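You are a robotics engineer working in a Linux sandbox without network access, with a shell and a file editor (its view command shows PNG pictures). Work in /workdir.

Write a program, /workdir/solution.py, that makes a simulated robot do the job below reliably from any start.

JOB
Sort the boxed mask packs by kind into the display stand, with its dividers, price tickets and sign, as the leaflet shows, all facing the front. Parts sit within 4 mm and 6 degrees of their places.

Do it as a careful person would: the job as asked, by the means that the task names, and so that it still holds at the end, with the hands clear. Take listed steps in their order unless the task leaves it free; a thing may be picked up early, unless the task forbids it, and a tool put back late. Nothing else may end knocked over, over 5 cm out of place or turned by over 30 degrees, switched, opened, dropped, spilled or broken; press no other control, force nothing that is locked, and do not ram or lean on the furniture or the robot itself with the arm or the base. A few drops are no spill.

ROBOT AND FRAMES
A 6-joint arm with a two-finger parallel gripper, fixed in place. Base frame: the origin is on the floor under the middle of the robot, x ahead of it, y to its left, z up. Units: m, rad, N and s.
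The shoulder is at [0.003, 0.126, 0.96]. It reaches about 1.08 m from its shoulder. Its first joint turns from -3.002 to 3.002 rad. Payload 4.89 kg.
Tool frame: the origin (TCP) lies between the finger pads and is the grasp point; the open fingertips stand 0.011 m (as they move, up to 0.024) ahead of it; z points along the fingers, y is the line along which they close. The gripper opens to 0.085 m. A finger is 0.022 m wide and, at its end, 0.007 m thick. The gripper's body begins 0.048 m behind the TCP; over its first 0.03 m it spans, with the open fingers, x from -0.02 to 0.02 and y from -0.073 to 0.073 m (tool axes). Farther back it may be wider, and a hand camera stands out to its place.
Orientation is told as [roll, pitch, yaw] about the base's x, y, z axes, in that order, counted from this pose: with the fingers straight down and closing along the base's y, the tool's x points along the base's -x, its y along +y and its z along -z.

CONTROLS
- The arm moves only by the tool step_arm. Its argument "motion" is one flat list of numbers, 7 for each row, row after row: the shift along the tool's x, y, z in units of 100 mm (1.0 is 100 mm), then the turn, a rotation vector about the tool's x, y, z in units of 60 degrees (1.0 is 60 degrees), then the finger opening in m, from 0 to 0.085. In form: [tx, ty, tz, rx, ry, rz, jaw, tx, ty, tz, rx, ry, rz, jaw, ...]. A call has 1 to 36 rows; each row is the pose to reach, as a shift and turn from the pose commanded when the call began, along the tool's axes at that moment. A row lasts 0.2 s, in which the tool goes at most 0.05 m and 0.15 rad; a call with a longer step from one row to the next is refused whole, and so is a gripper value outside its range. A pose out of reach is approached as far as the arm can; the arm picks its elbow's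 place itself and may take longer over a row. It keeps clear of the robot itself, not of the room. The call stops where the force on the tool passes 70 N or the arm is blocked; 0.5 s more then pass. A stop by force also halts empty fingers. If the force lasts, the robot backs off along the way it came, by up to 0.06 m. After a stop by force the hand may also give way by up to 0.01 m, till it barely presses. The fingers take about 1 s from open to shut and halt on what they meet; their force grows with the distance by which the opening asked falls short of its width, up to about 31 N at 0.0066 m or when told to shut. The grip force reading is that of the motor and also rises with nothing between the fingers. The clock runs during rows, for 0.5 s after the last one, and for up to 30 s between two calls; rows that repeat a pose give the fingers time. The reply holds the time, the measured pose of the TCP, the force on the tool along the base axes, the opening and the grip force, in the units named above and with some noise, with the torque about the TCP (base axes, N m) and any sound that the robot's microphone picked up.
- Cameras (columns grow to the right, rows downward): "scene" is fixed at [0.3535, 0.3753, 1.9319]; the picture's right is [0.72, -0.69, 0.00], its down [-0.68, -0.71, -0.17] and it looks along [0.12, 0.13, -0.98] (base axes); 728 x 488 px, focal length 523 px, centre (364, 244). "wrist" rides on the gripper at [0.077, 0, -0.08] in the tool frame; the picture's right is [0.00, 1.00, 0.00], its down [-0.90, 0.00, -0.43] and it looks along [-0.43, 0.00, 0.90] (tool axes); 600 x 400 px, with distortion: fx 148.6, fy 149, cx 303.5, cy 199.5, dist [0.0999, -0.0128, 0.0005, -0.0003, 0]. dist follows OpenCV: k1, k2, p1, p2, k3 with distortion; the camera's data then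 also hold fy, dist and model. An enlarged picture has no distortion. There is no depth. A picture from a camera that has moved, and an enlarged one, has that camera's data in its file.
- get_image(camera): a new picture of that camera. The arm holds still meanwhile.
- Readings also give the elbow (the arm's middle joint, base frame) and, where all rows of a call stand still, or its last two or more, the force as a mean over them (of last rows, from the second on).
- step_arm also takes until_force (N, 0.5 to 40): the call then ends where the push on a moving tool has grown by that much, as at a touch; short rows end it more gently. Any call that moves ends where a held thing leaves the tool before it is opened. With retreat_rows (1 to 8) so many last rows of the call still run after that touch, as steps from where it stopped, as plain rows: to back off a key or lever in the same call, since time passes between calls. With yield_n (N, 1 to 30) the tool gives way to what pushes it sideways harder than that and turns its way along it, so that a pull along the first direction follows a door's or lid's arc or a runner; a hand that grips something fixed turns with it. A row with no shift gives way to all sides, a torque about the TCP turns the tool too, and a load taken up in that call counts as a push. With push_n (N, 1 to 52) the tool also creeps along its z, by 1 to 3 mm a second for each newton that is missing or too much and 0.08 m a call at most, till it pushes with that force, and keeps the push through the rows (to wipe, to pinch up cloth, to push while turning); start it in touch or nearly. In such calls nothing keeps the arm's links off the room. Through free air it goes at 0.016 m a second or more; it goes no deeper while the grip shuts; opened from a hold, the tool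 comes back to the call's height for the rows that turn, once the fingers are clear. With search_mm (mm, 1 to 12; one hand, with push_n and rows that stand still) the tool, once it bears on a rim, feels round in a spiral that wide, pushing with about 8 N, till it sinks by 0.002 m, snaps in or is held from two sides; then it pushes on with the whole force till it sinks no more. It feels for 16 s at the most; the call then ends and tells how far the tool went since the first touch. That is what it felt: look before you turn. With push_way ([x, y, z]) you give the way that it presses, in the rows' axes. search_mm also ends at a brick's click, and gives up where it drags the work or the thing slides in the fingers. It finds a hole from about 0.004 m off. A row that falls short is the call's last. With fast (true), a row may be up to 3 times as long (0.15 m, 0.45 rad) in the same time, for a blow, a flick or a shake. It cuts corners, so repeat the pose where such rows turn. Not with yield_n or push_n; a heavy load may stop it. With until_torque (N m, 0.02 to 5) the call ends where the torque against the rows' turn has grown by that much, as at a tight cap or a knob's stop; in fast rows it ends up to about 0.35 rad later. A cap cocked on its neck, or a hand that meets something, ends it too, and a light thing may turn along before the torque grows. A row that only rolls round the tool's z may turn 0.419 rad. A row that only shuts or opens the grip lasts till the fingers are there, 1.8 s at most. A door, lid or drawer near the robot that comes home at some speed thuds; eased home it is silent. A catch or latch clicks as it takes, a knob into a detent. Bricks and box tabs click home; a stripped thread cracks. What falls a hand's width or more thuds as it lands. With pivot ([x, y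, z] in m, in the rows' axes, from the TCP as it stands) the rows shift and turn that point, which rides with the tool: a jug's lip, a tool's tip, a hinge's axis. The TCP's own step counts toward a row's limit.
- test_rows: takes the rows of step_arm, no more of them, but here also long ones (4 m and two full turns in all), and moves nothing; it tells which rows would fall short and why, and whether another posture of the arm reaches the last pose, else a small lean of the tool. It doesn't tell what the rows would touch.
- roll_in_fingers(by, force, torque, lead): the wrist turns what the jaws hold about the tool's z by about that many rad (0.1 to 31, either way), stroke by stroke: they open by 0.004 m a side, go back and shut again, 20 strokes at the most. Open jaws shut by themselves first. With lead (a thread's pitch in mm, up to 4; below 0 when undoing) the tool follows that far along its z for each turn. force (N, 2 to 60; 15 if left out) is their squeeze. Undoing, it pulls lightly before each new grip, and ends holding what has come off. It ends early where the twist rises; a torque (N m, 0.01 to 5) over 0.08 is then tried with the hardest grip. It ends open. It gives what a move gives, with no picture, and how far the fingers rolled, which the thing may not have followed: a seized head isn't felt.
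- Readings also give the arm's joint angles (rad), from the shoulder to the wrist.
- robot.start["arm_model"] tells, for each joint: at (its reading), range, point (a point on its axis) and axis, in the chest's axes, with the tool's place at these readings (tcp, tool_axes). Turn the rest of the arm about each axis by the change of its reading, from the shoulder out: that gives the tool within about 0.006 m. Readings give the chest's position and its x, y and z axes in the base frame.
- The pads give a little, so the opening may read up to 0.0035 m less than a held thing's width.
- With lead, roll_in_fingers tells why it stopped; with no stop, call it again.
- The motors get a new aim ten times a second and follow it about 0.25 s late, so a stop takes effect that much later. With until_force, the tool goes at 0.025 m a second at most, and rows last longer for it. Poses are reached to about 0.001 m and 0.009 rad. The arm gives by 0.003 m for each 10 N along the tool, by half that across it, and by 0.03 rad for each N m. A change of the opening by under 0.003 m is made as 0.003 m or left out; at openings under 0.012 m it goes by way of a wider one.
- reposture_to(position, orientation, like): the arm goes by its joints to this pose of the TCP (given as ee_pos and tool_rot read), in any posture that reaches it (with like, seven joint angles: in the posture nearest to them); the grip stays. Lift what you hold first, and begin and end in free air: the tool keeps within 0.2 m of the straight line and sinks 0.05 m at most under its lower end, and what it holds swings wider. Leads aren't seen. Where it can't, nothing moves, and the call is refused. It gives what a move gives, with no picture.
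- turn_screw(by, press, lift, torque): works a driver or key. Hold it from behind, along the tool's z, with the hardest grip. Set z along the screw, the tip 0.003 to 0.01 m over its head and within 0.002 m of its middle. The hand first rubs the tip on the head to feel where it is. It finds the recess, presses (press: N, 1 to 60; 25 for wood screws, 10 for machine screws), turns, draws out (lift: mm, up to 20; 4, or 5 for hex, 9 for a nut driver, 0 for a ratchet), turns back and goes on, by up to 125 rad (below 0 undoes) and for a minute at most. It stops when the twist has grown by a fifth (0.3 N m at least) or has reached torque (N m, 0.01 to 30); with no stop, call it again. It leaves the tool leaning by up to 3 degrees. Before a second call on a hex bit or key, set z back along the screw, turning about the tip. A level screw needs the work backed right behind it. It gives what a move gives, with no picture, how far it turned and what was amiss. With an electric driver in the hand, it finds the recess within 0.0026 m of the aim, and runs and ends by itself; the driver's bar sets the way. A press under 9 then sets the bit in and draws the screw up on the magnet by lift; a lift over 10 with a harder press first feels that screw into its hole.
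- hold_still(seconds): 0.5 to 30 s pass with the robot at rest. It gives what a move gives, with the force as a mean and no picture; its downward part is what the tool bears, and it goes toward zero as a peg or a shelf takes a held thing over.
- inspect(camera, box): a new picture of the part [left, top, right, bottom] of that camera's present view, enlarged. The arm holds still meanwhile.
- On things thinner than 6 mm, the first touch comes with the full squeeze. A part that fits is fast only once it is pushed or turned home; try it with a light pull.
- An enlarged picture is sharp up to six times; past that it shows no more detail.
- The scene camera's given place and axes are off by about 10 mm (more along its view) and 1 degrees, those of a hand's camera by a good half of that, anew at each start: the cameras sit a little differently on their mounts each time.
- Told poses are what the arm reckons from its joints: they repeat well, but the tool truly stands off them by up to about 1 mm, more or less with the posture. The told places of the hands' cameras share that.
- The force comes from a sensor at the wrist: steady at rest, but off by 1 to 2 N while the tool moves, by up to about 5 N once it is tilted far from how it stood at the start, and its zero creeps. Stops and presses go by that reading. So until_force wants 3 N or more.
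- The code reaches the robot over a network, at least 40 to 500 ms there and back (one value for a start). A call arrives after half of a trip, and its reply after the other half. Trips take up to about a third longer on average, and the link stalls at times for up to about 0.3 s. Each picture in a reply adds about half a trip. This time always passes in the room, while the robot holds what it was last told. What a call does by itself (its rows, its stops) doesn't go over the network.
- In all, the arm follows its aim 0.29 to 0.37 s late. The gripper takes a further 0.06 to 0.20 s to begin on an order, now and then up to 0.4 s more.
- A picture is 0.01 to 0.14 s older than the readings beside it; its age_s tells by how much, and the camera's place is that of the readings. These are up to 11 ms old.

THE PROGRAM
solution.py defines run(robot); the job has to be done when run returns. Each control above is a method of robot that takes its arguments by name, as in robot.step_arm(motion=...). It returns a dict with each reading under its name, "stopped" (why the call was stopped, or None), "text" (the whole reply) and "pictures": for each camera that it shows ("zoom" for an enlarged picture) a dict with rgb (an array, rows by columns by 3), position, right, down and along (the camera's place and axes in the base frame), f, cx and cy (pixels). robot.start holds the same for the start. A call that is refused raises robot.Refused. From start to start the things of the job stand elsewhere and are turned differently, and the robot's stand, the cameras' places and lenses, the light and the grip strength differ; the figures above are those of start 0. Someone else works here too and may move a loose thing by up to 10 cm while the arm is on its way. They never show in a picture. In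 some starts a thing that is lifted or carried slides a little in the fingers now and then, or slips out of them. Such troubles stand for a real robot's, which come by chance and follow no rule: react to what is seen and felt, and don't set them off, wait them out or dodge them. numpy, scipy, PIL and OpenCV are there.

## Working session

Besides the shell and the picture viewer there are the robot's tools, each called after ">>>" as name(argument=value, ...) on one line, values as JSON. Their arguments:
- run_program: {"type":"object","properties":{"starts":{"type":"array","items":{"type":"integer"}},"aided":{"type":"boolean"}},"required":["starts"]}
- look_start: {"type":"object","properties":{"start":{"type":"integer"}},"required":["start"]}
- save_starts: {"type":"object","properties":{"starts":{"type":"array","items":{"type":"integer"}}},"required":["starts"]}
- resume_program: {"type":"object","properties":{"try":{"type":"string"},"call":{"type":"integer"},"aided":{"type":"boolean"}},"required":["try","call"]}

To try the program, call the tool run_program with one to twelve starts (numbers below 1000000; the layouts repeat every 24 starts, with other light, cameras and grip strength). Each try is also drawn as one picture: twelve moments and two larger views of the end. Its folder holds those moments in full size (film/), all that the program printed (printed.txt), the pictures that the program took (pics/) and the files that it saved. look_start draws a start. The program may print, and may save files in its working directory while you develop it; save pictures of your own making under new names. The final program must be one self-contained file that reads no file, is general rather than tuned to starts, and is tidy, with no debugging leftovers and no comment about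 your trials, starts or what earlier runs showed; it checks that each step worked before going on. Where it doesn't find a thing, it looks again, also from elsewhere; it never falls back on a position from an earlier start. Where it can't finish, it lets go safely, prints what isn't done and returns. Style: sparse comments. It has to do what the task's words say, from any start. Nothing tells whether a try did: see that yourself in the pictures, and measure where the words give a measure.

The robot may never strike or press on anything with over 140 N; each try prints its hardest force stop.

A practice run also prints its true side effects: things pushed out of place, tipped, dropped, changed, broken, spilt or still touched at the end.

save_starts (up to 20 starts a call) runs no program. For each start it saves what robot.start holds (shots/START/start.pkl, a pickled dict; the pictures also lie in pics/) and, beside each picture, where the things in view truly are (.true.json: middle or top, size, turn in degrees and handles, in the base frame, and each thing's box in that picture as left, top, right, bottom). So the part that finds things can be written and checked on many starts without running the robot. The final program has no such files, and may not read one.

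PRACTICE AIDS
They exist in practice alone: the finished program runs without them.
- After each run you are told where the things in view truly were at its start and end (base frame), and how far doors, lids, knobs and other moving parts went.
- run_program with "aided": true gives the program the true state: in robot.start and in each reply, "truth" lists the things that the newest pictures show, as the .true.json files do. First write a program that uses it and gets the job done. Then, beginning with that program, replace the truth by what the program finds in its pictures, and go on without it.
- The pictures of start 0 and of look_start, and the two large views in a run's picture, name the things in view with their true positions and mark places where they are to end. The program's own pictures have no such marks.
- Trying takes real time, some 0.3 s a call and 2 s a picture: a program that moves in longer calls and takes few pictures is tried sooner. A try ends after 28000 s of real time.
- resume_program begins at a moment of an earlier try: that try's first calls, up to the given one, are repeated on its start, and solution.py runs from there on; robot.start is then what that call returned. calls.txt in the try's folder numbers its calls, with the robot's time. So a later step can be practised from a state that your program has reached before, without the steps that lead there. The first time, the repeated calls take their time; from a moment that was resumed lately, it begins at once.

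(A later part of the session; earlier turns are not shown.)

```bash
cd /workdir && cat dev/p4_job.py
```

```text
# The job

APPROACH, RELEASE = 12, 8
# Stopped less than this above its seat, a part is inside its socket and sinks home when let go.
DROP = {"divider": 0.033, "pack": 0.03, "ticket": 0.007, "sign": 0.02}
NOWHERE = pose((0, 0, -1))


def padded(points, margin):
    return np.concatenate([points + margin * np.array(d) for d in ((1, 1, 0), (1, -1, 0), (-1, 1, 0), (-1, -1, 0))])


def upright(T):
    return T[2, 2] > 0.997


def held_width(part):
    """In mm. A ticket is held by its ends, since the packs stand too close behind its slot."""
    return round(2 * part.shape.corners[:, 0 if part.shape is TICKET else 1].max() / MM)


def ticket_grasps():
    """Fingertip poses on a ticket's ends: from its top, aslant with one corner of the pads, or on its face."""
    headings = (90 * DEG, -90 * DEG)
    for heading, tilt in itertools.product(headings, (0, 0.15, 0.3, -0.15)):
        yield spot(0, 0, 43) @ pose(turn=(tilt, 0, 0)) @ spot(0, 0, -19, heading)
    for tilt, side, heading in itertools.product((0.45, 0.6, 0.75, 0.9, 1.1), (1, -1), headings):
        corner = spot(0, side * 9 * np.sin(2 * tilt), 28.5 - 9 * np.cos(2 * tilt))
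        yield corner @ pose(turn=(side * tilt, 0, 0)) @ spot(0, -side * 11, 0, heading)
    for lean, side, heading in itertools.product((0, 0.14, -0.14, 0.27, -0.27), (1, -1), headings):
        yield spot(0, -side * (2.5 + 11 * abs(lean)), 22) @ pose(turn=(side * np.pi / 2 + lean, 0, 0)) @ spot(yaw=heading)


def grasps(part):
    """Tool poses in the part's frame, the handiest first. Off its middle, the camera sees its foot."""
    tilts = sorted(np.arange(-7, 8) * 0.15, key=abs)
    if part.shape is TICKET:
        tips = list(ticket_grasps())
    elif part.shape is DIVIDER:
        tips = [spot(-17, 0, 75) @ pose(turn=(0, tilt, 0)) @ spot(z=-19) for tilt in tilts]
    else:
        z, aside = (123, 0) if part.shape is PACK else (73, 45)
        options = sorted(itertools.product(tilts, (1, -1)), key=lambda o: abs(o[0]) + 0.35 * (o[0] * o[1] > 0))
        tips = [spot(42 * np.sin(tilt) - aside * side, 0, z) @ pose(turn=(0, tilt, 0)) @ spot(0, 0, -19, np.arccos(side))
                for tilt, side in options]
    return [tip @ DOWN @ pose((0, 0, -fingertip(held_width(part) * MM))) for tip in tips]


class Job:
    def __init__(self, robot):
        self.stand, self.rack = Thing("stand", STAND, "stand"), Thing("rack", RACK, "rack")
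        self.robot, self.arm, self.mount = robot, Arm(robot, self.stand), np.eye(4)
        self.trays = [Thing("tray", TRAY, "wood") for _ in range(2)]
        self.holders = [self.stand, self.rack, *self.trays]
        self.dividers = [Thing("divider", DIVIDER, "divider", self.rack, spot(x, 0, 7)) for x in (-120, 0, 120)]
        self.tickets = [Thing("ticket", TICKET, "any", self.rack, spot(x, -38, 7)) for x in (-135, -45, 45, 135)]
        self.sign = Thing("sign", SIGN, "sign", self.rack, spot(0, 38, 9))
        self.packs = [Thing("pack", PACK, "any", tray, spot(0, 43 * slot, 4))
                      for tray in self.trays for slot in np.arange(-2.5, 3)]
        self.parts = [*self.dividers, *self.packs, *self.tickets, self.sign]
        self.things = [self.arm.hand, *self.holders, *self.parts]
        self.homes = {part: (part.parent, part.local) for part in self.parts}
        self.missing = {}

    def group(self, holder):
        return [holder] + [part for part in self.parts if part.parent is holder]

    def obstacles(self, *but):
        return np.concatenate([apply(t.T, t.shape.points) for t in self.holders + self.parts if t not in but])

    def outline(self):
        """Corners of the fingers and of what they hold, in the tool's frame."""
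        hand = self.arm.hand
        return apply(inv(hand.T), np.concatenate([thing.corners for thing in self.group(hand)]))

    def holds(self, part):
        return abs(self.arm.width / MM - held_width(part)) < 1.6

    def lose(self, part):
        self.missing[part] = part.corners.mean(0)
        part.parent, part.local = None, NOWHERE

    def feel(self, poses, **stops):
        """Moves; tells whether the last pose was reached, and checks that the load is still there."""
        arrived = self.arm.move(poses, **stops)
        for part in self.group(self.arm.hand)[1:]:
            if not self.holds(part):
                self.lose(part)
                raise Trouble(f"a {part.name} slipped out of the fingers")
        return arrived

    def go(self, poses, **stops):
        if not self.feel(poses, **stops):
            raise Trouble("the arm was stopped on its way")

    def above(self, T):
        """The tool's pose at flying height over this one."""
        self.arm.top = max(CLEAR, *[part.corners[:, 2].max() + 0.02 for part in self.group(self.stand)])
        return self.arm.shaft(T, self.outline())[-1]

    def fly(self, goal):
        self.above(goal)
        self.go(self.arm.flight(goal, self.outline()))

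    def rise(self):
        self.above(self.arm.hand.T)
        self.go(self.arm.shaft(self.arm.hand.T, self.outline())[1:])

    def step_aside(self, x, y):
        self.fly(self.above(self.arm.roomy(pose(self.stand.T[:3, :3] @ (x, y, 0)) @ self.above(self.arm.hand.T))))

    def view_from(self, frame, x, y, z, heading):
        """Puts the camera at a place in this frame, with the fingers down."""
        T = self.arm.roomy(frame @ spot(x, y, z, heading * DEG) @ DOWN @ pose(-CAMERA[:3, 3]))
        self.fly(self.above(self.arm.leaned(T, (T @ CAMERA)[:3, 3])))

    def look(self, points):
        return View(self.arm.picture(points), self.things, self.mount)

    def look_at(self, holder, margin):
        return self.look(padded(np.concatenate([thing.corners for thing in self.group(holder)]), margin))

    # Finding things

    def find_from_above(self, side):
        camera = camera_pose(self.robot.start["pictures"]["scene"])
        aim = camera[:3, 3] + camera[:3, 2] * (TABLE - camera[2, 3]) / camera[2, 2]
        bearing = np.arctan2(aim[1], aim[0]) + side * 60 * DEG
        self.fly(self.arm.roomy(spot(420 * np.cos(bearing), 420 * np.sin(bearing), 1080, bearing) @ DOWN))
        view = View(self.robot.get_image(camera="scene")["pictures"]["scene"], self.holders + self.parts)
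        places = list(wood_spots(view, aim))
        middle = np.mean(places, 0)
        misfits = []
        for holder, place, radius in zip(self.holders, [middle, middle, *places], (0.25, 0.3, 0.11, 0.11)):
            holder.T = pose(place, (0, 0, np.arctan2(middle[1], middle[0]) - 90 * DEG))
            misfits.append(sweep_colours(view, self.group(holder), radius, 42 * DEG))
        dbg("scene", np.round(misfits, 2))
        return max(misfits) < 0.34

    def survey(self):
        """Looks closely at every holder, and finds from that how the hand's camera sits."""
        left, right = sorted(self.trays, key=lambda tray: (inv(self.stand.T) @ tray.T)[0, 3])
        stations = [(right, 0, -200, 400, 90), (self.stand, 130, -40, 400, 180), (self.stand, 0, -140, 380, 90),
                    (self.rack, 0, -170, 340, 90), (self.stand, -130, -40, 400, 0), (left, 0, -200, 400, 90)]
        sightings, views = [], {}
        for holder, *station in stations:
            self.view_from(holder.T, *station)
            group = self.group(holder)
            if holder not in views:
                sweep_colours(self.look_at(holder, 0.05), group, 0.13, 18 * DEG)
                self.view_from(holder.T, *station)
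            views[holder] = view = self.look_at(holder, 0.01)
            sweep_colours(view, group, 0.024, 6 * DEG)
            align([view], group, (8, 8, 6 if sightings else 22, 0, 0, 2), (10, 10, 10, 1.5, 1.5, 3))
            align([view], group, (3, 3, 3, 0, 0, 0.5), (10, 10, 10, 1.5, 1.5, 3))
            sightings.append(sighting(view, group))
            holder.T = level(holder.T)
            self.mount, error = calibrate(sightings)
        dbg("mount", np.round(twist(self.mount) * 1000, 1), "error", np.round(error, 2))
        for view in views.values():
            view.things = self.holders + self.parts
        for part in self.parts:
            part.colour = base_colour(views[part.parent], part)
        name_kinds(self.packs)
        name_kinds(self.tickets)
        contrasts = [title_contrast(views[pack.parent], pack) for pack in self.packs]
        dbg([(pack.paint, round(float(c), 1)) for pack, c in zip(self.packs, contrasts)])
        for pack, contrast in zip(self.packs, contrasts):
            if contrast < 1.7:
                pack.local = pack.local @ spot(yaw=np.pi)
        self.homes = {part: (part.parent, part.local) for part in self.parts}
        dbg([ticket.paint for ticket in self.tickets])

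    def track(self, holder, views):
        """Whether the holder still stands about where it stood; corrects its pose."""
        before = holder.T = level(holder.T)
        if align(views, self.group(holder), (4, 4, 0, 0, 0, 1), (4, 4, 1, 0.2, 0.2, 1)) > 0.55:
            return True
        holder.T = before
        return False

    def find_again(self, holder):
        """Looks for a holder that someone has moved."""
        print(f"looking again for the {holder.name}")
        for station in ((0, -160, 420, 90), (0, -160, 400, 90), (130, -40, 420, 180), (-130, -40, 420, 0)):
            self.view_from(holder.T, *station)
            holder.T = level(holder.T)
            sweep_colours(self.look_at(holder, 0.09), self.group(holder), 0.13, 36 * DEG)
            view = self.look_at(holder, 0.01)
            align([view], self.group(holder), (8, 8, 0, 0, 0, 2), (10, 10, 1, 0.2, 0.2, 3))
            if self.track(holder, [view]):
                return
        raise Trouble(f"the {holder.name} can't be found")

    def sees(self, part, views, sweep, slack):
        """Whether the part shows, with its outline and its colour, about where it should be; corrects its pose."""
        before = part.local
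        if align(views, [part], sweep, slack) > 0.68:
            off = min((np.abs(base_colour(view, part) - part.colour) / (0.9, 0.35, 0.35)).max() for view in views)
            dbg("   colour", part.name, part.paint, np.round(base_colour(views[0], part) - part.colour, 2))
            if off < 1:
                return True
        part.local = before
        return False

    def find_part(self, part, seat):
        """Looks for a part that is not where it should be: in its seat, in its old slot, or lying about."""
        near = self.missing[part] * (1, 1, 0) + (0, 0, TABLE)
        frame, views = pose(near, (0, 0, yaw_of(self.stand.T))), []
        for station in ((0, -130, 380, 90), (90, -30, 380, 180)):
            self.view_from(frame, *station)
            views.append(self.look(padded(np.array([near, near + (0, 0, 0.15)]), 0.11)))
        for view in views:
            view.things = self.holders + self.parts
        for holder, place in ((self.stand, seat), self.homes[part]):
            if norm((holder.T @ place)[:2, 3] - near[:2]) < 0.1:
                if not self.track(holder, views):
                    return self.find_again(holder)
                part.parent, part.local = holder, place
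                if self.sees(part, views, (5, 2, 8, 6, 3, 0), (3, 2, 3, 3, 3, 1)):
                    del self.missing[part]
                    return
                part.parent, part.local = None, NOWHERE
        report_lost(part, near)
        raise Trouble(f"a {part.name} is not to be seen")

    # Planning

    def opening(self, part, holder):
        return held_width(part) + (RELEASE if holder is self.stand and part is not self.sign else APPROACH)

    def has_room(self, part, T, grasp, opening):
        """Whether the hand can bring the part to this pose, or fetch it from there, and leave."""
        arm, others = self.arm, self.obstacles(part)
        others = others[norm(others[:, :2] - T[:2, 3], axis=1) < 0.45]
        if arm.clearance(T @ grasp, opening, others) < 2 * MM:
            return False
        fingers = finger_shape(opening).corners
        for above in arm.shaft(T @ grasp, np.r_[fingers, apply(inv(grasp), part.shape.corners)]):
            carried = above @ inv(grasp)
            if arm.clearance(above, opening, others) < 2 * MM:
                return False
            leans = carried[:3, 2] @ T[:3, 2] < 0.9999 and carried[2, 3] > T[2, 3] + 0.01
            if leans and part.shape.gap(apply(inv(carried), others)) < 1.2 * MM:
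                return False
        everything = np.r_[others, apply(T, part.shape.points)] if upright(T) else others
        return all(arm.clearance(above, opening, everything) > 1.5 * MM for above in arm.shaft(T @ grasp, fingers))

    def entries(self, part, seat):
        """Where a part may be let go: on its seat, or, a sign beyond the upright reach, leaning in the post's mouth."""
        yield self.stand, seat
        for lean in (4, 6, 8, 10, 12) if part is self.sign else ():
            yield self.stand, seat @ spot(z=23) @ pose(turn=(lean * DEG, 0, 0)) @ spot(z=-7)

    def spare_seats(self, part):
        """Free places where a part can be set down to be taken another way."""
        slots = [self.homes[other] for other in self.parts if other.shape is part.shape]
        if part.shape is PACK:
            slots.append((self.rack, spot(0, 0, 24.8)))
        seats = [(holder, place @ spot(yaw=yaw)) for holder, place in slots for yaw in (0, np.pi)]
        if part.shape is TICKET:
            seats += [(tray, spot(0, y, 43.4, yaw) @ pose(turn=(side * 90 * DEG, 0, 0)) @ spot(z=-27))
                      for tray in self.trays for y in (-21.5, 64.5) for yaw in (0, np.pi) for side in (1, -1)]
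        others = [other for other in self.parts if other is not part]
        return [(holder, place) for holder, place in seats
                if all(part.shape.gap(apply(inv(holder.T @ place), apply(o.T, o.shape.points))) > 0.005 for o in others)]

    def next_move(self, part, seat, stops):
        """The place to take a part to next, and the grasp: its seat, or a spare one if no grasp suits both ends."""
        goals, options = list(self.entries(part, seat)), grasps(part)
        places = [(part.parent, part.local), *goals, *(self.spare_seats(part) if stops else ())]

        @functools.cache
        def room(index, option):
            holder, place = places[index]
            T = place if holder is None else level(holder.T) @ place
            return self.has_room(part, T, options[option], self.opening(part, holder))

        def link(a, b):
            return next((i for i in range(len(options)) if room(b, i) and room(a, i)), None)

        targets = range(1, len(goals) + 1)
        for _ in range(stops + 1):
            for index in targets:
                if (option := link(0, index)) is not None:
                    return *places[index], options[option]
            targets = [a for a in range(len(goals) + 1, len(places)) if any(link(a, b) is not None for b in targets)]
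        return None

    # Handling

    def pick(self, part, grasp):
        arm, holder = self.arm, part.parent
        opening = self.opening(part, holder)
        fingers = finger_shape(opening).corners
        top = max(thing.corners[:, 2].max() for thing in self.group(holder or self.rack) + [part]) + 0.015
        arm.jaw = opening * MM
        self.fly(arm.shaft(part.T @ grasp, fingers, top)[-1])
        view = self.look_at(holder, 0) if holder else self.look(padded(part.corners, 0.04))
        if holder and not self.track(holder, [view]):
            self.find_again(holder)
            raise Trouble(f"the {holder.name} had been moved")
        if part.shape in (PACK, TICKET):
            fits = ((3, 1.5, 0, 3, 0, 0), (2, 1, 0.3, 2, 0.3, 1)) if part.T[2, 2] > 0.9 else ((3, 0, 3, 0, 3, 0), (2, 0.5, 2, 1, 2, 1))
            if not self.sees(part, [view], *fits):
                self.lose(part)
                raise Trouble(f"a {part.name} is not where it was")
        target = (level(part.T, part.T[2, 3]) if part.shape is PACK and upright(part.T) else part.T) @ grasp
        if not self.feel(arm.shaft(target, fingers, top)[::-1], until_force=8):
            raise Trouble(f"the fingers met something on the way to a {part.name}")
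        if abs(grasp[1, 2]) > 0.95:
            self.feel([raised(target, -0.008)], stride=0.002, until_force=4)
        # Packs and tickets get a light squeeze: the full one cracks a pack.
        arm.set_jaw(max(held_width(part) - 4.5, 0) * MM)
        dbg("grip", arm.width, arm.force)
        if not self.holds(part):
            arm.set_jaw(opening * MM)
            self.lose(part)
            raise Trouble(f"the fingers missed a {part.name}")
        off = twist(inv(arm.hand.T) @ part.T @ grasp) * (1, 0, 1, 0, 1, 0)
        part.parent, part.local = arm.hand, pose(off[:3], off[3:]) @ inv(grasp)
        self.rise()

    def check_hold(self, part):
        """Finds how a part has slid in the fingers, from pictures of it against several backgrounds."""
        views = []
        for y in (0, -0.06, -0.06):
            self.step_aside(0, y)
            corners = part.corners if part.shape is TICKET else apply(part.T, near_corners(part))
            views.append(self.look(padded(np.r_[corners, corners - (0, 0, 0.02)], 0.018)))
        for view in views:
            view.T = views[-1].T
        if part.shape is TICKET:
            return align(views, [part], (0, 4, 14, 14, 0, 0), (1, 2, 8, 8, 1, 1), spot(z=33)) > 0.6
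        angles = corner_angles(views, part)
        dbg("gauge", np.round(1000 * (angles - sight_angles(views[0], part, near_corners(part)))), ftr(terr(part)))
        if np.isfinite(angles).all():
            fit_corners(views[0], part, angles)
            dbg("   after", ftr(terr(part)))
        return np.isfinite(angles).all()

    def mouth(self, part, goal):
        """The height at which a part that is lowered to this pose first comes near something."""
        corners, points = apply(goal, part.shape.corners), self.obstacles(part)
        foot = apply(inv(level(goal)), corners[corners[:, 2] < corners[:, 2].min() + 0.01])
        near = np.abs(apply(inv(level(goal)), points)[:, :2]) < np.abs(foot[:, :2]).max(0) + 0.007
        return points[near.all(1), 2].max(initial=goal[2, 3])

    def lower(self, part, holder, place):
        """Lowers a held part, feeling its way; tells whether it is far enough down to be let go."""
        arm, goal = self.arm, holder.T @ place
        shaft = arm.shaft(goal @ inv(part.local), self.outline(), self.mouth(part, goal) + 0.03)
        self.go(arm.shaft(shaft[-1], self.outline())[::-1])
        self.feel(shaft[::-1], stride=0.004, until_force=8 if part.shape is PACK else 14)
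        dbg("seated", np.round(twist(inv(goal) @ part.T) / np.repeat((MM, DEG), 3), 1), ftr(terr(part)))
        return part.T[2, 3] - goal[2, 3] < (DROP[part.name] if upright(goal) or part is not self.sign else 0.005)

    def straighten(self, sign):
        """Pushes a sign that leans in the post's mouth upright with the front finger, so that it sinks home."""
        arm = self.arm
        tips = apply(arm.hand.T, [(0, 0, fingertip(arm.width))])[0]
        aim = apply(inv(self.stand.T), tips) * (1, 0, 1) + (0, 0.0795 + arm.width / 2, 0)
        aim = apply(self.stand.T, aim)
        self.feel([arm.leaned(pose(aim - tips) @ arm.hand.T, aim)], stride=0.003, until_force=5)
        arm.set_jaw(0.04)

    def put(self, part, holder, place, seat):
        arm = self.arm
        for _ in range(4):
            self.fly(self.above(holder.T @ place @ inv(part.local)))
            if not self.track(holder, [self.look(padded((holder.T @ place)[None, :3, 3], 0.12))]):
                self.find_again(holder)
            elif self.lower(part, holder, place):
                break
            elif not self.check_hold(part) and part.shape is PACK:
                raise Trouble("a pack has turned in the fingers")
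        else:
            raise Trouble(f"a {part.name} won't go in")
        arm.set_jaw(self.opening(part, holder) * MM)
        part.parent, part.local = holder, seat if holder is self.stand else place
        if holder is self.stand and not upright(place):
            self.straighten(part)
        self.step_aside(*((0.06, 0) if part.shape is DIVIDER else (0, -0.06)))
        view = self.look(padded(part.corners, 0.05))
        self.track(holder, [view])
        sweep = (4, 3, 4, 3, 0, 0) if holder is self.stand else (20, 3, 3, 3, 2, 0)
        if not self.sees(part, [view], sweep, (sweep[0], 3, 3, 3, 2, 2)):
            self.lose(part)
            raise Trouble(f"a {part.name} is not where it was put")

    def press(self, part):
        """Presses lightly on a part that stands proud of its seat."""
        arm = self.arm
        arm.jaw, fingers = 0.0, finger_shape(0).corners
        top = part.T @ spot(0, 0, 91 if part.shape is DIVIDER else 0)
        tip = pose((0, 0, part.corners[:, 2].max() - part.T[2, 3] if part.shape is not DIVIDER else 0)) @ top
        T = arm.leaned(tip @ DOWN @ pose((0, 0, -fingertip(0))), tip[:3, 3])
        self.fly(raised(T, 0.012))
        self.feel([raised(T, -0.02)], stride=0.003, until_force=8)
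        self.rise()
        self.lose(part)

    def misplacement(self, part, seat):
        """How far a part's middle is off its seat, in mm, and how far it is turned, in degrees."""
        middle = pose(part.shape.corners.mean(0))
        return twist(inv(self.stand.T @ seat @ middle) @ part.T @ middle) / np.repeat((MM, DEG), 3)

    def transfer(self, part, seat):
        """Works on a part until it is seen on its seat; tells whether it is."""
        troubles = 0
        while troubles < 7:
            try:
                if part.parent is self.arm.hand:
                    refuge = (self.rack, spot(0, 0, 24.8)) if part.shape is PACK else self.homes[part]
                    self.put(part, *min([(refuge[0], refuge[1] @ spot(yaw=yaw)) for yaw in (0, np.pi)],
                                        key=lambda r: abs(self.arm.roll(r[0].T @ r[1] @ inv(part.local)))), seat)
                    continue
                if part in self.missing:
                    self.find_part(part, seat)
                    continue
                off = np.abs(self.misplacement(part, seat))
                dbg("   off", np.round(off, 1)) if off[:3].max() < 50 else None
                if (off < (4, 4, 4.5, 6, 6, 6)).all():
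                    part.parent, part.local = self.stand, seat
                    return True
                if (off < (4, 4, 20, 6, 6, 6)).all():
                    self.press(part)
                    troubles += 1
                    continue
                move = self.next_move(part, seat, 0) or self.next_move(part, seat, 2)
                if move is None:
                    print(f"there is no way to hold a {part.name}")
                    break
                holder, place, grasp = move
                dbg("===", part.name, part.paint, holder.name, np.round(place[:3, 3] * 1000), "grasp", np.round(grasp[:3, 2], 2), round(grasp[0, 0], 1))
                self.pick(part, grasp)
                troubles += 0.5
                self.put(part, holder, place, seat)
            except (Trouble, self.robot.Refused) as trouble:
                print(trouble)
                troubles += 1
        return False

    def steps(self):
        """The leaflet's steps: which parts may go to which seat in the stand."""
        for x in (-LANE, 0, LANE):
            yield self.dividers, spot(x, 3, 8, 90 * DEG)
        for lane, kind in enumerate(KINDS):
            for y, floor in POCKETS:
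                yield [pack for pack in self.packs if pack.paint == kind], spot((lane - 1.5) * LANE, y, floor)
        for lane, kind in enumerate(KINDS):
            yield [ticket for ticket in self.tickets if ticket.paint == kind], spot((lane - 1.5) * LANE, -81, 10)
        yield [self.sign], spot(0, 82, 164)

    def fill(self):
        seats = {}
        for parts, seat in self.steps():
            parts = sorted((part for part in parts if part not in seats),
                           key=lambda part: (part.local[0, 0] > 0, -norm(part.T[:2, 3])))
            part = next((part for part in parts if self.next_move(part, seat, 0)), parts[0])
            seats[part] = seat
            if not self.transfer(part, seat):
                print("GAVE UP:", part.name, part.paint)
                if part.parent is self.arm.hand:
                    return


def run(robot):
    job = Job(robot)
    job.find_from_above(-1) or job.find_from_above(1)
    job.survey()
    job.fill()
```

```bash
cd /workdir && ls runs | tail -30 && cat dev/calls.py dev/odd.py dev/ov.py && grep -n -B25 -A25 "has turned in the fingers" runs/017_start8/dbg.txt | cut -c1-220
```

```text
009_start0
010_start0
011_start0
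012_start1
013_start1
014_start1
014_start2
014_start3
014_start4
015_start2
015_start3
015_start4
015_start5
015_start6
015_start7
015_start8
015_start9
016_start23
017_start0
017_start1
017_start10
017_start11
017_start12
017_start13
017_start17
017_start22
017_start23
017_start3
017_start8
017_start9
# calls.py RUN from to : shows calls
import sys
exec(open('/workdir/dev/ov.py').read().split("if __name__")[0])
a,b=int(sys.argv[2]),int(sys.argv[3])
for r in records(sys.argv[1]):
    if r[0]=='call' and a<=r[1]<=b:
        k=dict(r[3]); m=k.pop('motion',None); o=r[4]
        print(r[1],r[2],k,'rows',len(m)//7 if m else '',np.round(m[-7:],3) if m else '', 't',o.get('time_s'),o.get('ee_pos'),o.get('tool_rot'),'w',o.get('gripper_width'),o.get('gripper_force'),'F',o.get('contact_force'),o.get('torque'),'STOP',o.get('stopped'))
        if len(sys.argv)>4: print(o['text'])
# odd.py RUN [starts]: unusual lines of each dbg.txt
import sys,glob,re
for f in sorted(glob.glob(f'/workdir/runs/{sys.argv[1]}_start*/dbg.txt'),key=lambda f:int(re.search(r'start(\d+)',f)[1])):
    s=re.search(r'start(\d+)',f)[1]
    if sys.argv[2:] and s not in sys.argv[2:]: continue
    print('#',s); head=None; last=None
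    for l in open(f):
        l=l.rstrip()
        if l.startswith('==='): head=l; continue
        m=re.search(r'align \w+ f=\d+\] (\d\.\d+)',l)
        if 'sweep_colours' in l or l.startswith(('grip','mount','scene','[','real','    ','  File')) or (m and float(m[1])>0.6): continue
        if l.startswith('seated'):
            v=[float(x) for x in re.findall(r'-?[\d.]+(?:e[+-]\d+)?',l)]
            if abs(v[2])<2.5 and max(map(abs,v[6:9]))<6: continue
        l=l.replace('the force on the tool changed by as much as was asked','FORCE').replace('TRUE-EST','T-E').split('; the commanded')[0]
        if l.startswith('   HELD'):
            v=[float(x) for x in l.split('T-E')[1].split()[:3]]
            if last and max(abs(a-b) for a,b in zip(v,last))<2.5: continue
            last=v
        if head: print(head[:60]); head=None; last=last if l.startswith('   HELD') else None
        print(l[:150])
# ov.py RUNDIR out cols scale view... : overlays of the state after the last fit of each view (vNb = before fits)
import sys,pickle,os
exec(''.join(open(f'/workdir/dev/{p}.py').read() for p in ('p1_geo','p2_see','p3_arm')))
SH=dict(STAND=STAND,RACK=RACK,TRAY=TRAY,PACK=PACK,DIVIDER=DIVIDER,TICKET=TICKET,SIGN=SIGN,PALM=PALM)
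def records(run):
    import glob
    f=open(glob.glob(f'/workdir/runs/{run}*/log.pkl')[0] if '/' not in run else run+'/log.pkl','rb')
    while True:
        try: yield pickle.load(f)
        except EOFError: return
def restore(snap):
    th=[Thing(n,SH[s] if s in SH else finger_shape(s),p,None,l) for n,s,p,_,l in snap]
    for t,r in zip(th,snap): t.parent=None if r[3] is None else th[r[3]]
    return th
def mkview(rec,snap=None):
    pic=dict(rec[2]); pic['rgb']=cv2.imdecode(np.frombuffer(rec[3],np.uint8),1)
    th=restore(snap or rec[5]); return View(pic,th,rec[4]),th
def overlay(view,things,sc=1,g=0.7):
    im=cv2.resize((255*(view.rgb[:,:,::-1]/255.)**g).astype(np.uint8),None,fx=sc,fy=sc,interpolation=cv2.INTER_CUBIC if sc>=1 else cv2.INTER_AREA)
    for t in things:
        P,N=edge_probes(view,[t],np.eye(4))
        if len(P):
            for u in view.project(P): cv2.circle(im,tuple((((u+.5)*sc-.5)*16).astype(int)),8,(0,0,255) if t.paint is None else (0,255,0) if t.parent is None else (255,255,0),-1,cv2.LINE_AA,4)
    return im
def sheet(out,ims,cols):
    H=max(i.shape[0] for i in ims); W=max(i.shape[1] for i in ims)
    ims=[np.pad(i,((0,H-i.shape[0]),(0,W-i.shape[1]),(0,0))) for i in ims]
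    while len(ims)%cols: ims.append(ims[0]*0)
    cv2.imwrite(out,np.vstack([np.hstack(ims[i:i+cols]) for i in range(0,len(ims),cols)]))
if __name__=='__main__':
    run,out,cols,sc=sys.argv[1],sys.argv[2],int(sys.argv[3]),float(sys.argv[4]); V={}; A={}
    for r in records(run):
        if r[0]=='view': V[r[1]]=r
        elif r[0]!='call': A[r[1]]=r[-1]
    ims=[]
    for a in sys.argv[5:]:
        n=int(a.rstrip('br')); v,th=mkview(V[n],None if a.endswith('b') else A.get(n))
        im=overlay(v,[] if a.endswith('r') else th,sc); cv2.putText(im,a,(3,16),0,0.6,(0,0,255),2); ims.append(im)
    sheet(out,ims,cols)
106-   colour pack kids [-0.67  0.03  0.06]
107-grip 0.0176 [ 0.4  0.  -0.2]
108-   [v34 align stand1 f=382] 0.85 d=0.5 0.3 0.2 0.1 0.0 -0.0 TRUE-EST 0.3 0.8 -0.2 -1.0 tilt 0/0.1
109-   <call 116 t=306.3 F=[0.5, 0.3, 0.0] stopped in row 33: the force on the tool changed by as much as was asked; the commanded pose now lies on the row's line, as far along as the tool got
110-seated [ 0.4  1.5  9.3  0.4 -0.1 -0.1]  TRUE-EST 0.1 -37.4 -31.8 0.1 tilt 0/0.5
111-   [v35 align stand1 f=260] 0.84 d=0.0 -0.5 0.0 -0.0 -0.1 -0.0 TRUE-EST 0.4 1.1 -0.0 -1.0 tilt 0/0.1
112-   [v35 align pack10 f=260] 0.97 d=-0.4 0.0 1.1 0.3 0.1 0.4
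113-   colour pack kids [-0.33  0.01 -0.03]
114-   off [0.2 0.3 1.1 0.3 0.1 0.4]
115-=== pack kids stand [-51.  41.  52.] grasp [ 0.  0. -1.] -1.0
116-   [v36 align tray4 f=387] 1.00 d=-1.4 0.2 0.3 0.0 -0.1 -0.0
117-   [v36 align pack14 f=387] 1.00 d=-0.4 -0.5 0.3 -0.2 0.1 0.0 TRUE-EST 0.7 2.3 -1.0 -0.8 tilt 0/0.2
118-   colour pack kids [-0.36  0.08  0.05]
119-grip 0.0176 [0.6 0.4 2.6]
120-   HELD t=322.2 w=0.0176 z=0.210  TRUE-EST 1.1 0.7 -13.1 0.2 tilt 1/0.3
121-   HELD t=325.3 w=0.0176 z=0.212  TRUE-EST 1.7 0.2 -13.6 0.1 tilt 2/0.6
122-   [v37 align stand1 f=363] 0.92 d=0.5 0.9 0.5 0.2 0.1 -0.1 TRUE-EST -0.3 0.6 -0.5 -0.9 tilt 0/0.2
123-   HELD t=327.6 w=0.0176 z=0.152  TRUE-EST 1.6 0.3 -12.2 -0.0 tilt 0/0.6
124-   <call 128 t=330.3 F=[0.2, 0.5, -0.1] stopped in row 10: the force on the tool changed by as much as was asked; the commanded pose now lies on the row's line, as far along as the tool got
125-   HELD t=330.3 w=0.0176 z=0.130  TRUE-EST 3.6 0.6 -11.8 -0.0 tilt 3/0.3
126-seated [ 0.5  0.4 77.6  0.1 -0.2  0.1]  TRUE-EST 3.6 0.6 -11.8 -0.0 tilt 3/0.3
127-   HELD t=332.4 w=0.0176 z=0.211  TRUE-EST 3.2 1.0 -13.7 -0.0 tilt 3/0.3
128-   HELD t=334.1 w=0.0176 z=0.212  TRUE-EST 3.0 0.3 -18.4 0.0 tilt 3/0.4
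129-   HELD t=336.0 w=0.0176 z=0.212  TRUE-EST 3.3 1.1 -18.3 -0.0 tilt 3/0.3
130-gauge [ 54. -inf]  TRUE-EST 3.0 0.8 -18.0 0.1 tilt 3/0.3
131:a pack has turned in the fingers
132-   HELD t=338.0 w=0.0176 z=0.211  TRUE-EST 2.4 1.3 -18.3 -0.4 tilt 2/0.3
133-   [v41 align rack2 f=388] 0.96 d=0.1 -0.1 1.1 -0.1 0.1 0.1
134-   HELD t=341.1 w=0.0176 z=0.056  TRUE-EST 3.2 1.1 -18.5 -0.4 tilt 2/0.3
135-   <call 138 t=343.3 F=[0.1, 0.2, -0.3] stopped in row 8: the force on the tool changed by as much as was asked; the commanded pose now lies on the row's line, as far along as the tool got
136-   HELD t=343.3 w=0.0176 z=0.045  TRUE-EST 1.4 0.4 -18.3 -0.4 tilt 2/0.2
137-seated [ 1.1 -0.  18.9 -0.  -0.3 -0.1]  TRUE-EST 1.4 0.4 -18.3 -0.4 tilt 2/0.2
138-   HELD t=344.9 w=0.03 z=0.045  TRUE-EST 2.2 0.1 -20.7 -0.4 tilt 0/0.5
139-   [v42 align rack2 f=263] 0.62 d=-0.1 0.2 0.1 0.2 0.0 0.1
140-   [v42 align pack14 f=263] 1.00 d=3.7 -1.4 0.2 -0.1 -0.2 0.2 TRUE-EST -0.3 1.3 -0.6 -0.8 tilt 0/0.2
141-   colour pack kids [ 0.18 -0.11 -0.01]
142-=== pack kids stand [-51.  41.  52.] grasp [ 0.  0. -1.] -1.0
143-   [v43 align rack2 f=243] 0.97 d=0.5 -0.5 1.1 0.1 0.0 -0.1
144-   [v43 align pack14 f=243] 0.98 d=-0.7 -0.8 0.0 -0.3 0.1 -0.1 TRUE-EST -0.3 2.1 -1.6 -0.6 tilt 0/0.2
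145-   colour pack kids [-0.22 -0.08  0.03]
146-grip 0.0176 [0.8 0.  0.3]
147-   [v44 align stand1 f=366] 0.88 d=0.0 -0.3 0.8 0.2 0.1 -0.0 TRUE-EST -0.4 0.9 -0.8 -0.9 tilt 0/0.2
148-seated [ 0.3 -0.2  0.4 -0.  -0.1 -0. ]  TRUE-EST 0.1 1.9 -0.9 0.1 tilt 0/0.2
149-   [v45 align stand1 f=231] 0.85 d=-0.5 -0.3 0.0 0.0 0.0 0.1 TRUE-EST 0.3 1.0 -0.0 -1.0 tilt 0/0.0
150-   [v45 align pack14 f=231] 0.97 d=0.6 0.8 0.8 0.4 -0.2 0.1 TRUE-EST 0.7 1.5 -1.4 -0.1 tilt 0/0.5
151-   colour pack kids [-0.17 -0.23 -0.03]
152-   off [0.4 0.3 0.8 0.4 0.2 0.1]
153-=== pack pale stand [ 51. -35.   8.] grasp [ 0.  0. -1.] -1.0
154-   [v46 align tray3 f=296] 0.99 d=0.1 1.3 -0.1 -0.0 -0.1 -0.0
155-   [v46 align pack9 f=296] 1.00 d=-0.3 0.0 0.1 -0.0 0.1 0.3
156-   colour pack pale [-0.46 -0.04  0.05]
```

```bash
cd /workdir && cat runs/017_start8/printed.txt | head -40; ls runs/017_start8; python dev/odd.py 017 8 | cut -c1-200; sed -n 55,100p runs/017_start8/dbg.txt | cut -c1-200
```

```text
a pack has turned in the fingers
the arm was stopped on its way
real 904s cpu 35s calls 295 views 80 robot time 717.3
calls.txt
dbg.txt
film
film.png
log.pkl
pics
printed.txt
solution.py
# 8
=== divider divider stand [-102.    3.    8.] grasp [ 0.  0.
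   colour divider divider [-0.47  0.01  0.18]
   off [0.  0.2 0.6 0.1 0.1 0.4]
=== divider divider stand [0. 3. 8.] grasp [ 0.  0. -1.] -1.
   colour divider divider [-0.48 -0.01  0.12]
   off [0.6 0.2 0.2 0.  0.1 0.4]
=== divider divider stand [102.   3.   8.] grasp [ 0.  0. -1
   HELD t=146.3 w=0.0027 z=0.116  T-E 0.2 -0.1 -1.3 -0.1 tilt 2/0.2
   colour divider divider [-0.49 -0.02  0.15]
   off [0.4 0.1 0.9 0.4 0.3 0.5]
=== pack cloth stand [-153.  -35.    8.] grasp [ 0.  0. -1.]
   colour pack cloth [-0.39 -0.05  0.06]
   colour pack cloth [-0.02  0.02 -0.02]
   off [0.8 0.1 0.9 0.3 0.1 0.1]
=== pack cloth stand [-153.    3.   30.] grasp [ 0.  0. -1.]
   colour pack cloth [-0.52  0.   -0.01]
   colour pack cloth [-0.02  0.03 -0.04]
   off [0.  0.8 0.5 0.2 0.1 0.3]
=== pack cloth stand [-153.   41.   52.] grasp [ 0.  0. -1.]
   colour pack cloth [-0.32 -0.02  0.02]
   colour pack cloth [-0.41 -0.02  0.04]
   off [0.3 0.2 0.1 0.2 0.1 0. ]
=== pack kids stand [-51. -35.   8.] grasp [ 0.  0. -1.] -1.
   colour pack kids [-0.66  0.22  0.06]
   colour pack kids [-0.05  0.18 -0.  ]
   off [0.5 0.1 0.7 0.1 0.1 0.6]
=== pack kids stand [-51.   3.  30.] grasp [ 0.  0. -1.] -1.
   colour pack kids [-0.67  0.03  0.06]
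   <call 116 t=306.3 F=[0.5, 0.3, 0.0] stopped in row 33: FORCE
seated [ 0.4  1.5  9.3  0.4 -0.1 -0.1]  T-E 0.1 -37.4 -31.8 0.1 tilt 0/0.5
   colour pack kids [-0.33  0.01 -0.03]
   off [0.2 0.3 1.1 0.3 0.1 0.4]
=== pack kids stand [-51.  41.  52.] grasp [ 0.  0. -1.] -1.
   colour pack kids [-0.36  0.08  0.05]
   HELD t=322.2 w=0.0176 z=0.210  T-E 1.1 0.7 -13.1 0.2 tilt 1/0.3
   <call 128 t=330.3 F=[0.2, 0.5, -0.1] stopped in row 10: FORCE
   HELD t=330.3 w=0.0176 z=0.130  T-E 3.6 0.6 -11.8 -0.0 tilt 3/0.3
seated [ 0.5  0.4 77.6  0.1 -0.2  0.1]  T-E 3.6 0.6 -11.8 -0.0 tilt 3/0.3
   HELD t=334.1 w=0.0176 z=0.212  T-E 3.0 0.3 -18.4 0.0 tilt 3/0.4
gauge [ 54. -inf]  T-E 3.0 0.8 -18.0 0.1 tilt 3/0.3
a pack has turned in the fingers
   <call 138 t=343.3 F=[0.1, 0.2, -0.3] stopped in row 8: FORCE
seated [ 1.1 -0.  18.9 -0.  -0.3 -0.1]  T-E 1.4 0.4 -18.3 -0.4 tilt 2/0.2
   colour pack kids [ 0.18 -0.11 -0.01]
=== pack kids stand [-51.  41.  52.] grasp [ 0.  0. -1.] -1.
   colour pack kids [-0.22 -0.08  0.03]
   colour pack kids [-0.17 -0.23 -0.03]
   off [0.4 0.3 0.8 0.4 0.2 0.1]
=== pack pale stand [ 51. -35.   8.] grasp [ 0.  0. -1.] -1.
   colour pack pale [-0.46 -0.04  0.05]
seated [ 0.1  0.3  0.   0.1 -0.  -0. ]  T-E -101.4 2.7 -0.7 0.1 tilt 0/0.1
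   colour pack pale [-0.22 -0.01  0.  ]
   off [0.  0.7 1.  0.2 0.3 0.3]
=== pack pale stand [51.  3. 30.] grasp [ 0.  0. -1.] -1.0
   colour pack pale [-0.56 -0.09  0.06]
   <call 176 t=439.9 F=[0.4, 0.4, 0.5] stopped in row 33: FORCE
seated [ 0.2  0.1  5.3  0.1 -0.1  0. ]  T-E -101.0 40.3 15.9 0.1 tilt 0/0.3
   colour pack pale [-0.26 -0.05  0.02]
   off [0.2 0.7 1.  0.1 0.1 0.4]
=== pack pale stand [51. 41. 52.] grasp [ 0.  0. -1.] -1.0
   colour pack pale [-0.59 -0.06  0.06]
   colour pack pale [-0.12 -0.01  0.  ]
   off [1.6 0.2 0.2 0.3 0.8 0.7]
=== pack pink stand [153. -35.   8.] grasp [ 0.  0. -1.] -1.
   colour pack pink [-0.62  0.03  0.02]
seated [-0.5  0.7 -0.6  0.3 -0.1 -0.3]  T-E -101.0 78.6 42.1 0.1 tilt 0/0.4
   colour pack pink [-0.24  0.03 -0.03]
   off [0.6 0.2 0.9 0.1 0.1 0.1]
=== pack pink stand [153.   3.  30.] grasp [ 0.  0. -1.] -1.
   colour pack pink [-0.56 -0.    0.04]
seated [ 0.   0.5  0.1  0.3  0.1 -0.1]  T-E -102.0 40.6 19.9 0.1 tilt 0/0.5
   colour pack pink [-0.22  0.05  0.  ]
   off [1.6 0.9 1.1 0.3 0.8 0.5]
=== pack pink stand [153.  41.  52.] grasp [ 0.  0. -1.] -1.
   colour pack pink [-0.46  0.06  0.08]
   colour pack pink [-0.37  0.12  0.05]
   off [0.1 0.4 0.  0.4 0.2 0.4]
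=== ticket cloth stand [-153.  -81.   10.] grasp [ 0.    0.1
   colour ticket cloth [-0.18 -0.06  0.05]
   colour ticket cloth [-0.5   0.01  0.01]
   off [0.1 0.3 4.5 1.1 0.4 0.6]
the arm was stopped on its way
   off [0.1 0.3 4.5 1.1 0.4 0.6]
   <call 242 t=595.8 F=[-4.5, -5.0, 1.7] heard: crack | stopped in row 6: FORCE
   colour ticket cloth [-0.26 -0.01  0.01]
   off [0.4 2.4 3.7 2.8 0.5 0.1]
=== ticket kids stand [-51. -81.  10.] grasp [ 0.    0.15 -0
   colour ticket kids [-0.29 -0.15  0.01]
   colour ticket kids [-0.31 -0.2  -0.06]
   off [0.1 0.4 0.9 0.3 0.  0. ]
=== ticket pale stand [ 51. -81.  10.] grasp [ 0.    0.15 -0
   colour ticket pale [-0.03 -0.01  0.02]
   HELD t=649.4 w=0.0561 z=0.210  T-E 0.0 1.1 -4.4 -0.7 tilt 0/0.0
seated [-0.7  0.4  5.   0.1  0.  -0. ]  T-E 0.4 1.1 -4.4 0.0 tilt 1/0.1
   colour ticket pale [-0.08  0.01 -0.  ]
   off [0.6 0.4 1.3 0.6 0.1 0.3]
=== ticket pink stand [153. -81.  10.] grasp [ 0.    0.15 -0
   colour ticket pink [0.05 0.05 0.07]
   colour ticket pink [0.08 0.08 0.03]
   off [0.8 1.  1.9 0.5 0.1 0. ]
=== sign sign stand [  0.  82. 164.] grasp [ 0.  0. -1.] -1.
   HELD t=707.3 w=0.004 z=0.210  T-E -1.7 0.8 -4.0 -0.1 tilt 4/0.3
seated [ 0.2  0.   3.5  0.2 -0.7  0.2]  T-E -0.4 1.3 -2.7 -0.1 tilt 0/1.0
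   colour sign sign [ 0.33  0.08 -0.15]
   off [0.2 0.4 0.3 0.1 0.7 0.3]
   [v20 align stand1 f=356] 0.96 d=-0.1 -0.6 0.2 -0.2 -0.1 -0.0 TRUE-EST -0.2 2.2 -0.2 -0.9 tilt 0/0.2
   [v20 align divider6 f=356] 0.97 d=-0.7 -0.3 -0.8 -0.4 0.3 0.5 TRUE-EST 1.2 0.5 -0.0 -0.4 tilt 0/0.7
   colour divider divider [-0.49 -0.02  0.15]
   off [0.4 0.1 0.9 0.4 0.3 0.5]
=== pack cloth stand [-153.  -35.    8.] grasp [ 0.  0. -1.] -1.0
   [v21 align tray4 f=264] 0.98 d=0.8 0.8 0.0 -0.1 0.0 -0.0
   [v21 align pack17 f=264] 0.99 d=-0.1 0.4 0.0 0.2 0.1 0.2 TRUE-EST -0.7 -0.6 -0.5 -1.0 tilt 0/0.3
   colour pack cloth [-0.39 -0.05  0.06]
grip 0.0176 [0.3 0.  0.1]
   [v22 align stand1 f=401] 0.96 d=-1.1 2.2 0.9 0.0 0.1 0.0 TRUE-EST 0.7 0.3 -0.9 -0.9 tilt 0/0.1
seated [ 0.1  0.6  0.7  0.2  0.1 -0.2]  TRUE-EST -0.4 0.8 -0.5 0.3 tilt 0/0.3
   [v23 align stand1 f=289] 0.93 d=-0.5 0.1 0.8 0.2 -0.0 0.0 TRUE-EST 1.4 0.5 -0.8 -1.0 tilt 0/0.2
   [v23 align pack17 f=289] 0.82 d=-0.7 -0.4 -0.9 -0.3 -0.1 0.1 TRUE-EST 1.2 1.5 -0.3 -0.1 tilt 0/0.1
   colour pack cloth [-0.02  0.02 -0.02]
   off [0.8 0.1 0.9 0.3 0.1 0.1]
=== pack cloth stand [-153.    3.   30.] grasp [ 0.  0. -1.] -1.0
   [v24 align tray4 f=346] 0.99 d=0.3 -1.3 -0.0 0.0 -0.1 -0.0
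   [v24 align pack19 f=346] 1.00 d=-0.4 -0.6 0.1 -0.3 0.0 -0.0 TRUE-EST 0.2 2.3 -0.6 -0.7 tilt 0/0.3
   colour pack cloth [-0.52  0.   -0.01]
grip 0.0176 [0.5 0.1 0.1]
   [v25 align stand1 f=382] 0.83 d=0.8 0.0 0.6 0.3 0.1 -0.0 TRUE-EST 0.4 0.7 -0.6 -0.9 tilt 0/0.3
seated [-0.1  0.9  0.1  0.3  0.1 -0.2]  TRUE-EST 0.2 1.8 -0.4 0.3 tilt 1/0.6
   [v26 align stand1 f=261] 0.95 d=-0.6 -0.2 1.1 -0.2 -0.0 0.1 TRUE-EST 1.2 0.0 -1.1 -1.0 tilt 0/0.2
   [v26 align pack19 f=261] 0.88 d=0.1 1.1 -0.5 0.2 -0.1 0.3 TRUE-EST 1.6 1.9 -1.0 -0.3 tilt 0/0.1
   colour pack cloth [-0.02  0.03 -0.04]
   off [0.  0.8 0.5 0.2 0.1 0.3]
=== pack cloth stand [-153.   41.   52.] grasp [ 0.  0. -1.] -1.0
   [v27 align tray4 f=321] 0.98 d=-1.1 0.4 -0.1 0.1 -0.1 0.0
   [v27 align pack15 f=321] 1.00 d=-0.2 -0.6 0.1 -0.3 -0.0 -0.1 TRUE-EST 0.8 1.8 -0.4 -0.7 tilt 0/0.3
   colour pack cloth [-0.32 -0.02  0.02]
grip 0.0176 [ 0.7  0.  -0.1]
   [v28 align stand1 f=364] 0.75 d=0.7 0.6 0.9 0.1 0.1 -0.0 TRUE-EST 0.3 0.0 -0.9 -1.0 tilt 0/0.2
seated [-0.5  0.2 -0.5 -0.1 -0.1 -0.3]  TRUE-EST -0.1 1.1 -0.2 0.3 tilt 0/0.0
   [v29 align stand1 f=230] 0.94 d=-0.3 -0.4 1.3 0.1 -0.3 -0.1 TRUE-EST 1.3 0.4 -1.3 -0.9 tilt 0/0.4
   [v29 align pack15 f=230] 0.95 d=-0.3 0.4 -0.1 0.2 0.1 0.0 TRUE-EST 0.6 1.4 -0.9 0.1 tilt 0/0.4
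   colour pack cloth [-0.41 -0.02  0.04]
   off [0.3 0.2 0.1 0.2 0.1 0. ]
=== pack kids stand [-51. -35.   8.] grasp [ 0.  0. -1.] -1.0
   [v30 align tray4 f=311] 0.97 d=0.9 -0.3 -0.1 0.0 -0.1 -0.0
   [v30 align pack18 f=311] 1.00 d=-0.3 -0.4 0.2 -0.1 0.0 -0.1 TRUE-EST 0.3 1.9 -0.7 -0.7 tilt 0/0.1
   colour pack kids [-0.66  0.22  0.06]
grip 0.0176 [ 0.5  0.  -0.1]
   [v31 align stand1 f=396] 0.86 d=0.5 -0.7 0.8 0.1 -0.2 -0.0 TRUE-EST 0.7 1.0 -0.8 -0.9 tilt 0/0.3
seated [-0.1  1.1 -0.4  0.3  0.1  0.3]  TRUE-EST 0.8 1.2 0.3 -0.2 tilt 0/0.4
   [v32 align stand1 f=285] 0.84 d=-0.5 -0.0 0.1 -0.1 -0.0 0.2 TRUE-EST 0.8 0.8 -0.1 -1.1 tilt 0/0.1
   [v32 align pack18 f=285] 0.95 d=0.4 0.3 0.7 0.1 0.1 0.6 TRUE-EST 0.4 1.8 -1.4 -0.6 tilt 0/0.1
```

```bash
cd /workdir && python dev/calls.py 017_start8 236 244 | cut -c1-420; python dev/calls.py 017_start8 242 242 t | tail -20 | cut -c1-300;  python dev/calls.py 017_start23 1 2 t | cut -c1-500
```

```text
236 step_arm {'until_force': 14} rows 14 [ 0.072  0.009  0.404 -0.002  0.    -0.003  0.052] t 579.6 [0.3921, 0.6371, 0.7946] [-0.001, -0.157, 0.782] w 0.0561 18.9 F [0.2, 0.0, -0.1] [0.01, 0.04, 0.03] STOP None
237 step_arm {} rows 2 [0.    0.    0.    0.    0.    0.    0.064] t 581.3 [0.3921, 0.6371, 0.7947] [-0.001, -0.157, 0.782] w 0.064 0.1 F [0.2, -0.2, 0.1] [0.02, 0.04, 0.04] STOP None
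238 step_arm {} rows 11 [ 0.317 -0.004 -1.836 -0.     0.    -0.     0.064] t 584.4 [0.3497, 0.5938, 0.9714] [0.0, -0.159, 0.782] w 0.064 0.2 F [0.3, -0.4, -0.4] [0.08, 0.05, 0.04] STOP None
239 inspect {'camera': 'wrist', 'box': [242, 142, 365, 224]} rows   t None None None w None None F None None STOP None
240 step_arm {} rows 23 [-0.375  0.007  1.521  0.101  0.098  1.501  0.   ] t 590.2 [0.393, 0.6378, 0.8339] [0.057, 0.002, -0.79] w 0.0 21.9 F [-3.7, -4.2, 13.6] [0.66, -0.58, 0.01] STOP None
241 step_arm {} rows 14 [-0.003 -0.014  0.068  0.032 -0.005  0.003  0.   ] t 593.8 [0.3917, 0.6368, 0.8315] [0.049, -0.004, -0.791] w 0.0 21.5 F [-6.3, -6.1, 22.0] [1.09, -1.04, 0.04] STOP None
242 step_arm {'until_force': 8} rows 14 [-0.004 -0.011  0.365  0.024  0.001  0.003  0.   ] t 595.8 [0.3914, 0.6368, 0.822] [0.08, -0.004, -0.792] w 0.0 21.7 F [-4.5, -5.0, 1.7] [0.36, -0.31, 0.06] STOP stopped in row 6: the force on the tool changed by as much as was asked; the commanded pose now lies on the row's line, as far along as the tool got
243 step_arm {} rows 8 [-0.006  0.123 -1.539  0.     0.     0.     0.   ] t 598.2 [0.3937, 0.6391, 0.9774] [0.063, -0.003, -0.792] w 0.0 22.1 F [0.1, 0.0, -0.4] [0.01, 0.02, 0.01] STOP None
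244 step_arm {} rows 17 [-0.014 -0.512 -0.667  0.045  0.05  -1.507  0.   ] t 602.6 [0.3552, 0.6, 1.0402] [-0.002, -0.002, 0.787] w 0.0 21.6 F [0.4, 0.1, -0.3] [0.0, 0.07, 0.02] STOP None
242 step_arm {'until_force': 8} rows 14 [-0.004 -0.011  0.365  0.024  0.001  0.003  0.   ] t 595.8 [0.3914, 0.6368, 0.822] [0.08, -0.004, -0.792] w 0.0 21.7 F [-4.5, -5.0, 1.7] [0.36, -0.31, 0.06] STOP stopped in row 6: the force on the tool changed by as much as was asked; the commanded pose now li
time_s: 595.8
ee_pos: [0.3914, 0.6368, 0.822]
tool_rot: [0.08, -0.004, -0.792]
contact_force: [-4.5, -5.0, 1.7]
torque: [0.36, -0.31, 0.06]
gripper_width: 0.0
gripper_force: 21.7
joint angles: [0.908, 0.691, 0.0, 1.513, 2.285, 1.585, 1.698]
elbow: [0.2211, 0.218, 1.2871]
joints allow a turn about the tool's z of: [1.222, -4.712]
chest position: [-0.0001, -0.0001, 0.9602]
chest axes: [[1.0, 0.0, 0.0001], [0.0, 1.0, 0.0001], [-0.0001, -0.0001, 1.0]]
heard: crack
stopped in row 6: the force on the tool changed by as much as was asked; the commanded pose now lies on the row's line, as far along as the tool got
1 step_arm {} rows 30 [-4.33  -6.435 -0.216  0.     0.     0.17   0.085] t 2.1 [0.1342, 0.3878, 1.0644] [0.002, -0.002, 0.127] w 0.0853 0.1 F [-0.4, 0.4, -0.3] [-0.07, -0.07, -0.01] STOP None
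time_s: 2.1
ee_pos: [0.1342, 0.3878, 1.0644]
tool_rot: [0.002, -0.002, 0.127]
contact_force: [-0.4, 0.4, -0.3]
torque: [-0.07, -0.07, -0.01]
gripper_width: 0.0853
gripper_force: 0.1
joint angles: [1.035, -0.278, 0.0, 2.007, 1.733, 1.571, 0.908]
elbow: [-0.005, -0.0959, 1.3689]
out of reach, approached as far as the arm can: row 6 (row 6: the arm would meet the robot's body; short by 0.011 m and 0.0 rad)
joints allow a turn about the tool's z of: [2.094, -3.84]
chest position: [0.0001, 0.0, 0.9602]
chest axes: [[1.0, 0.0, 0.0], [0.0, 1.0, 0.0], [0.0, 0.0, 1.0]]
```

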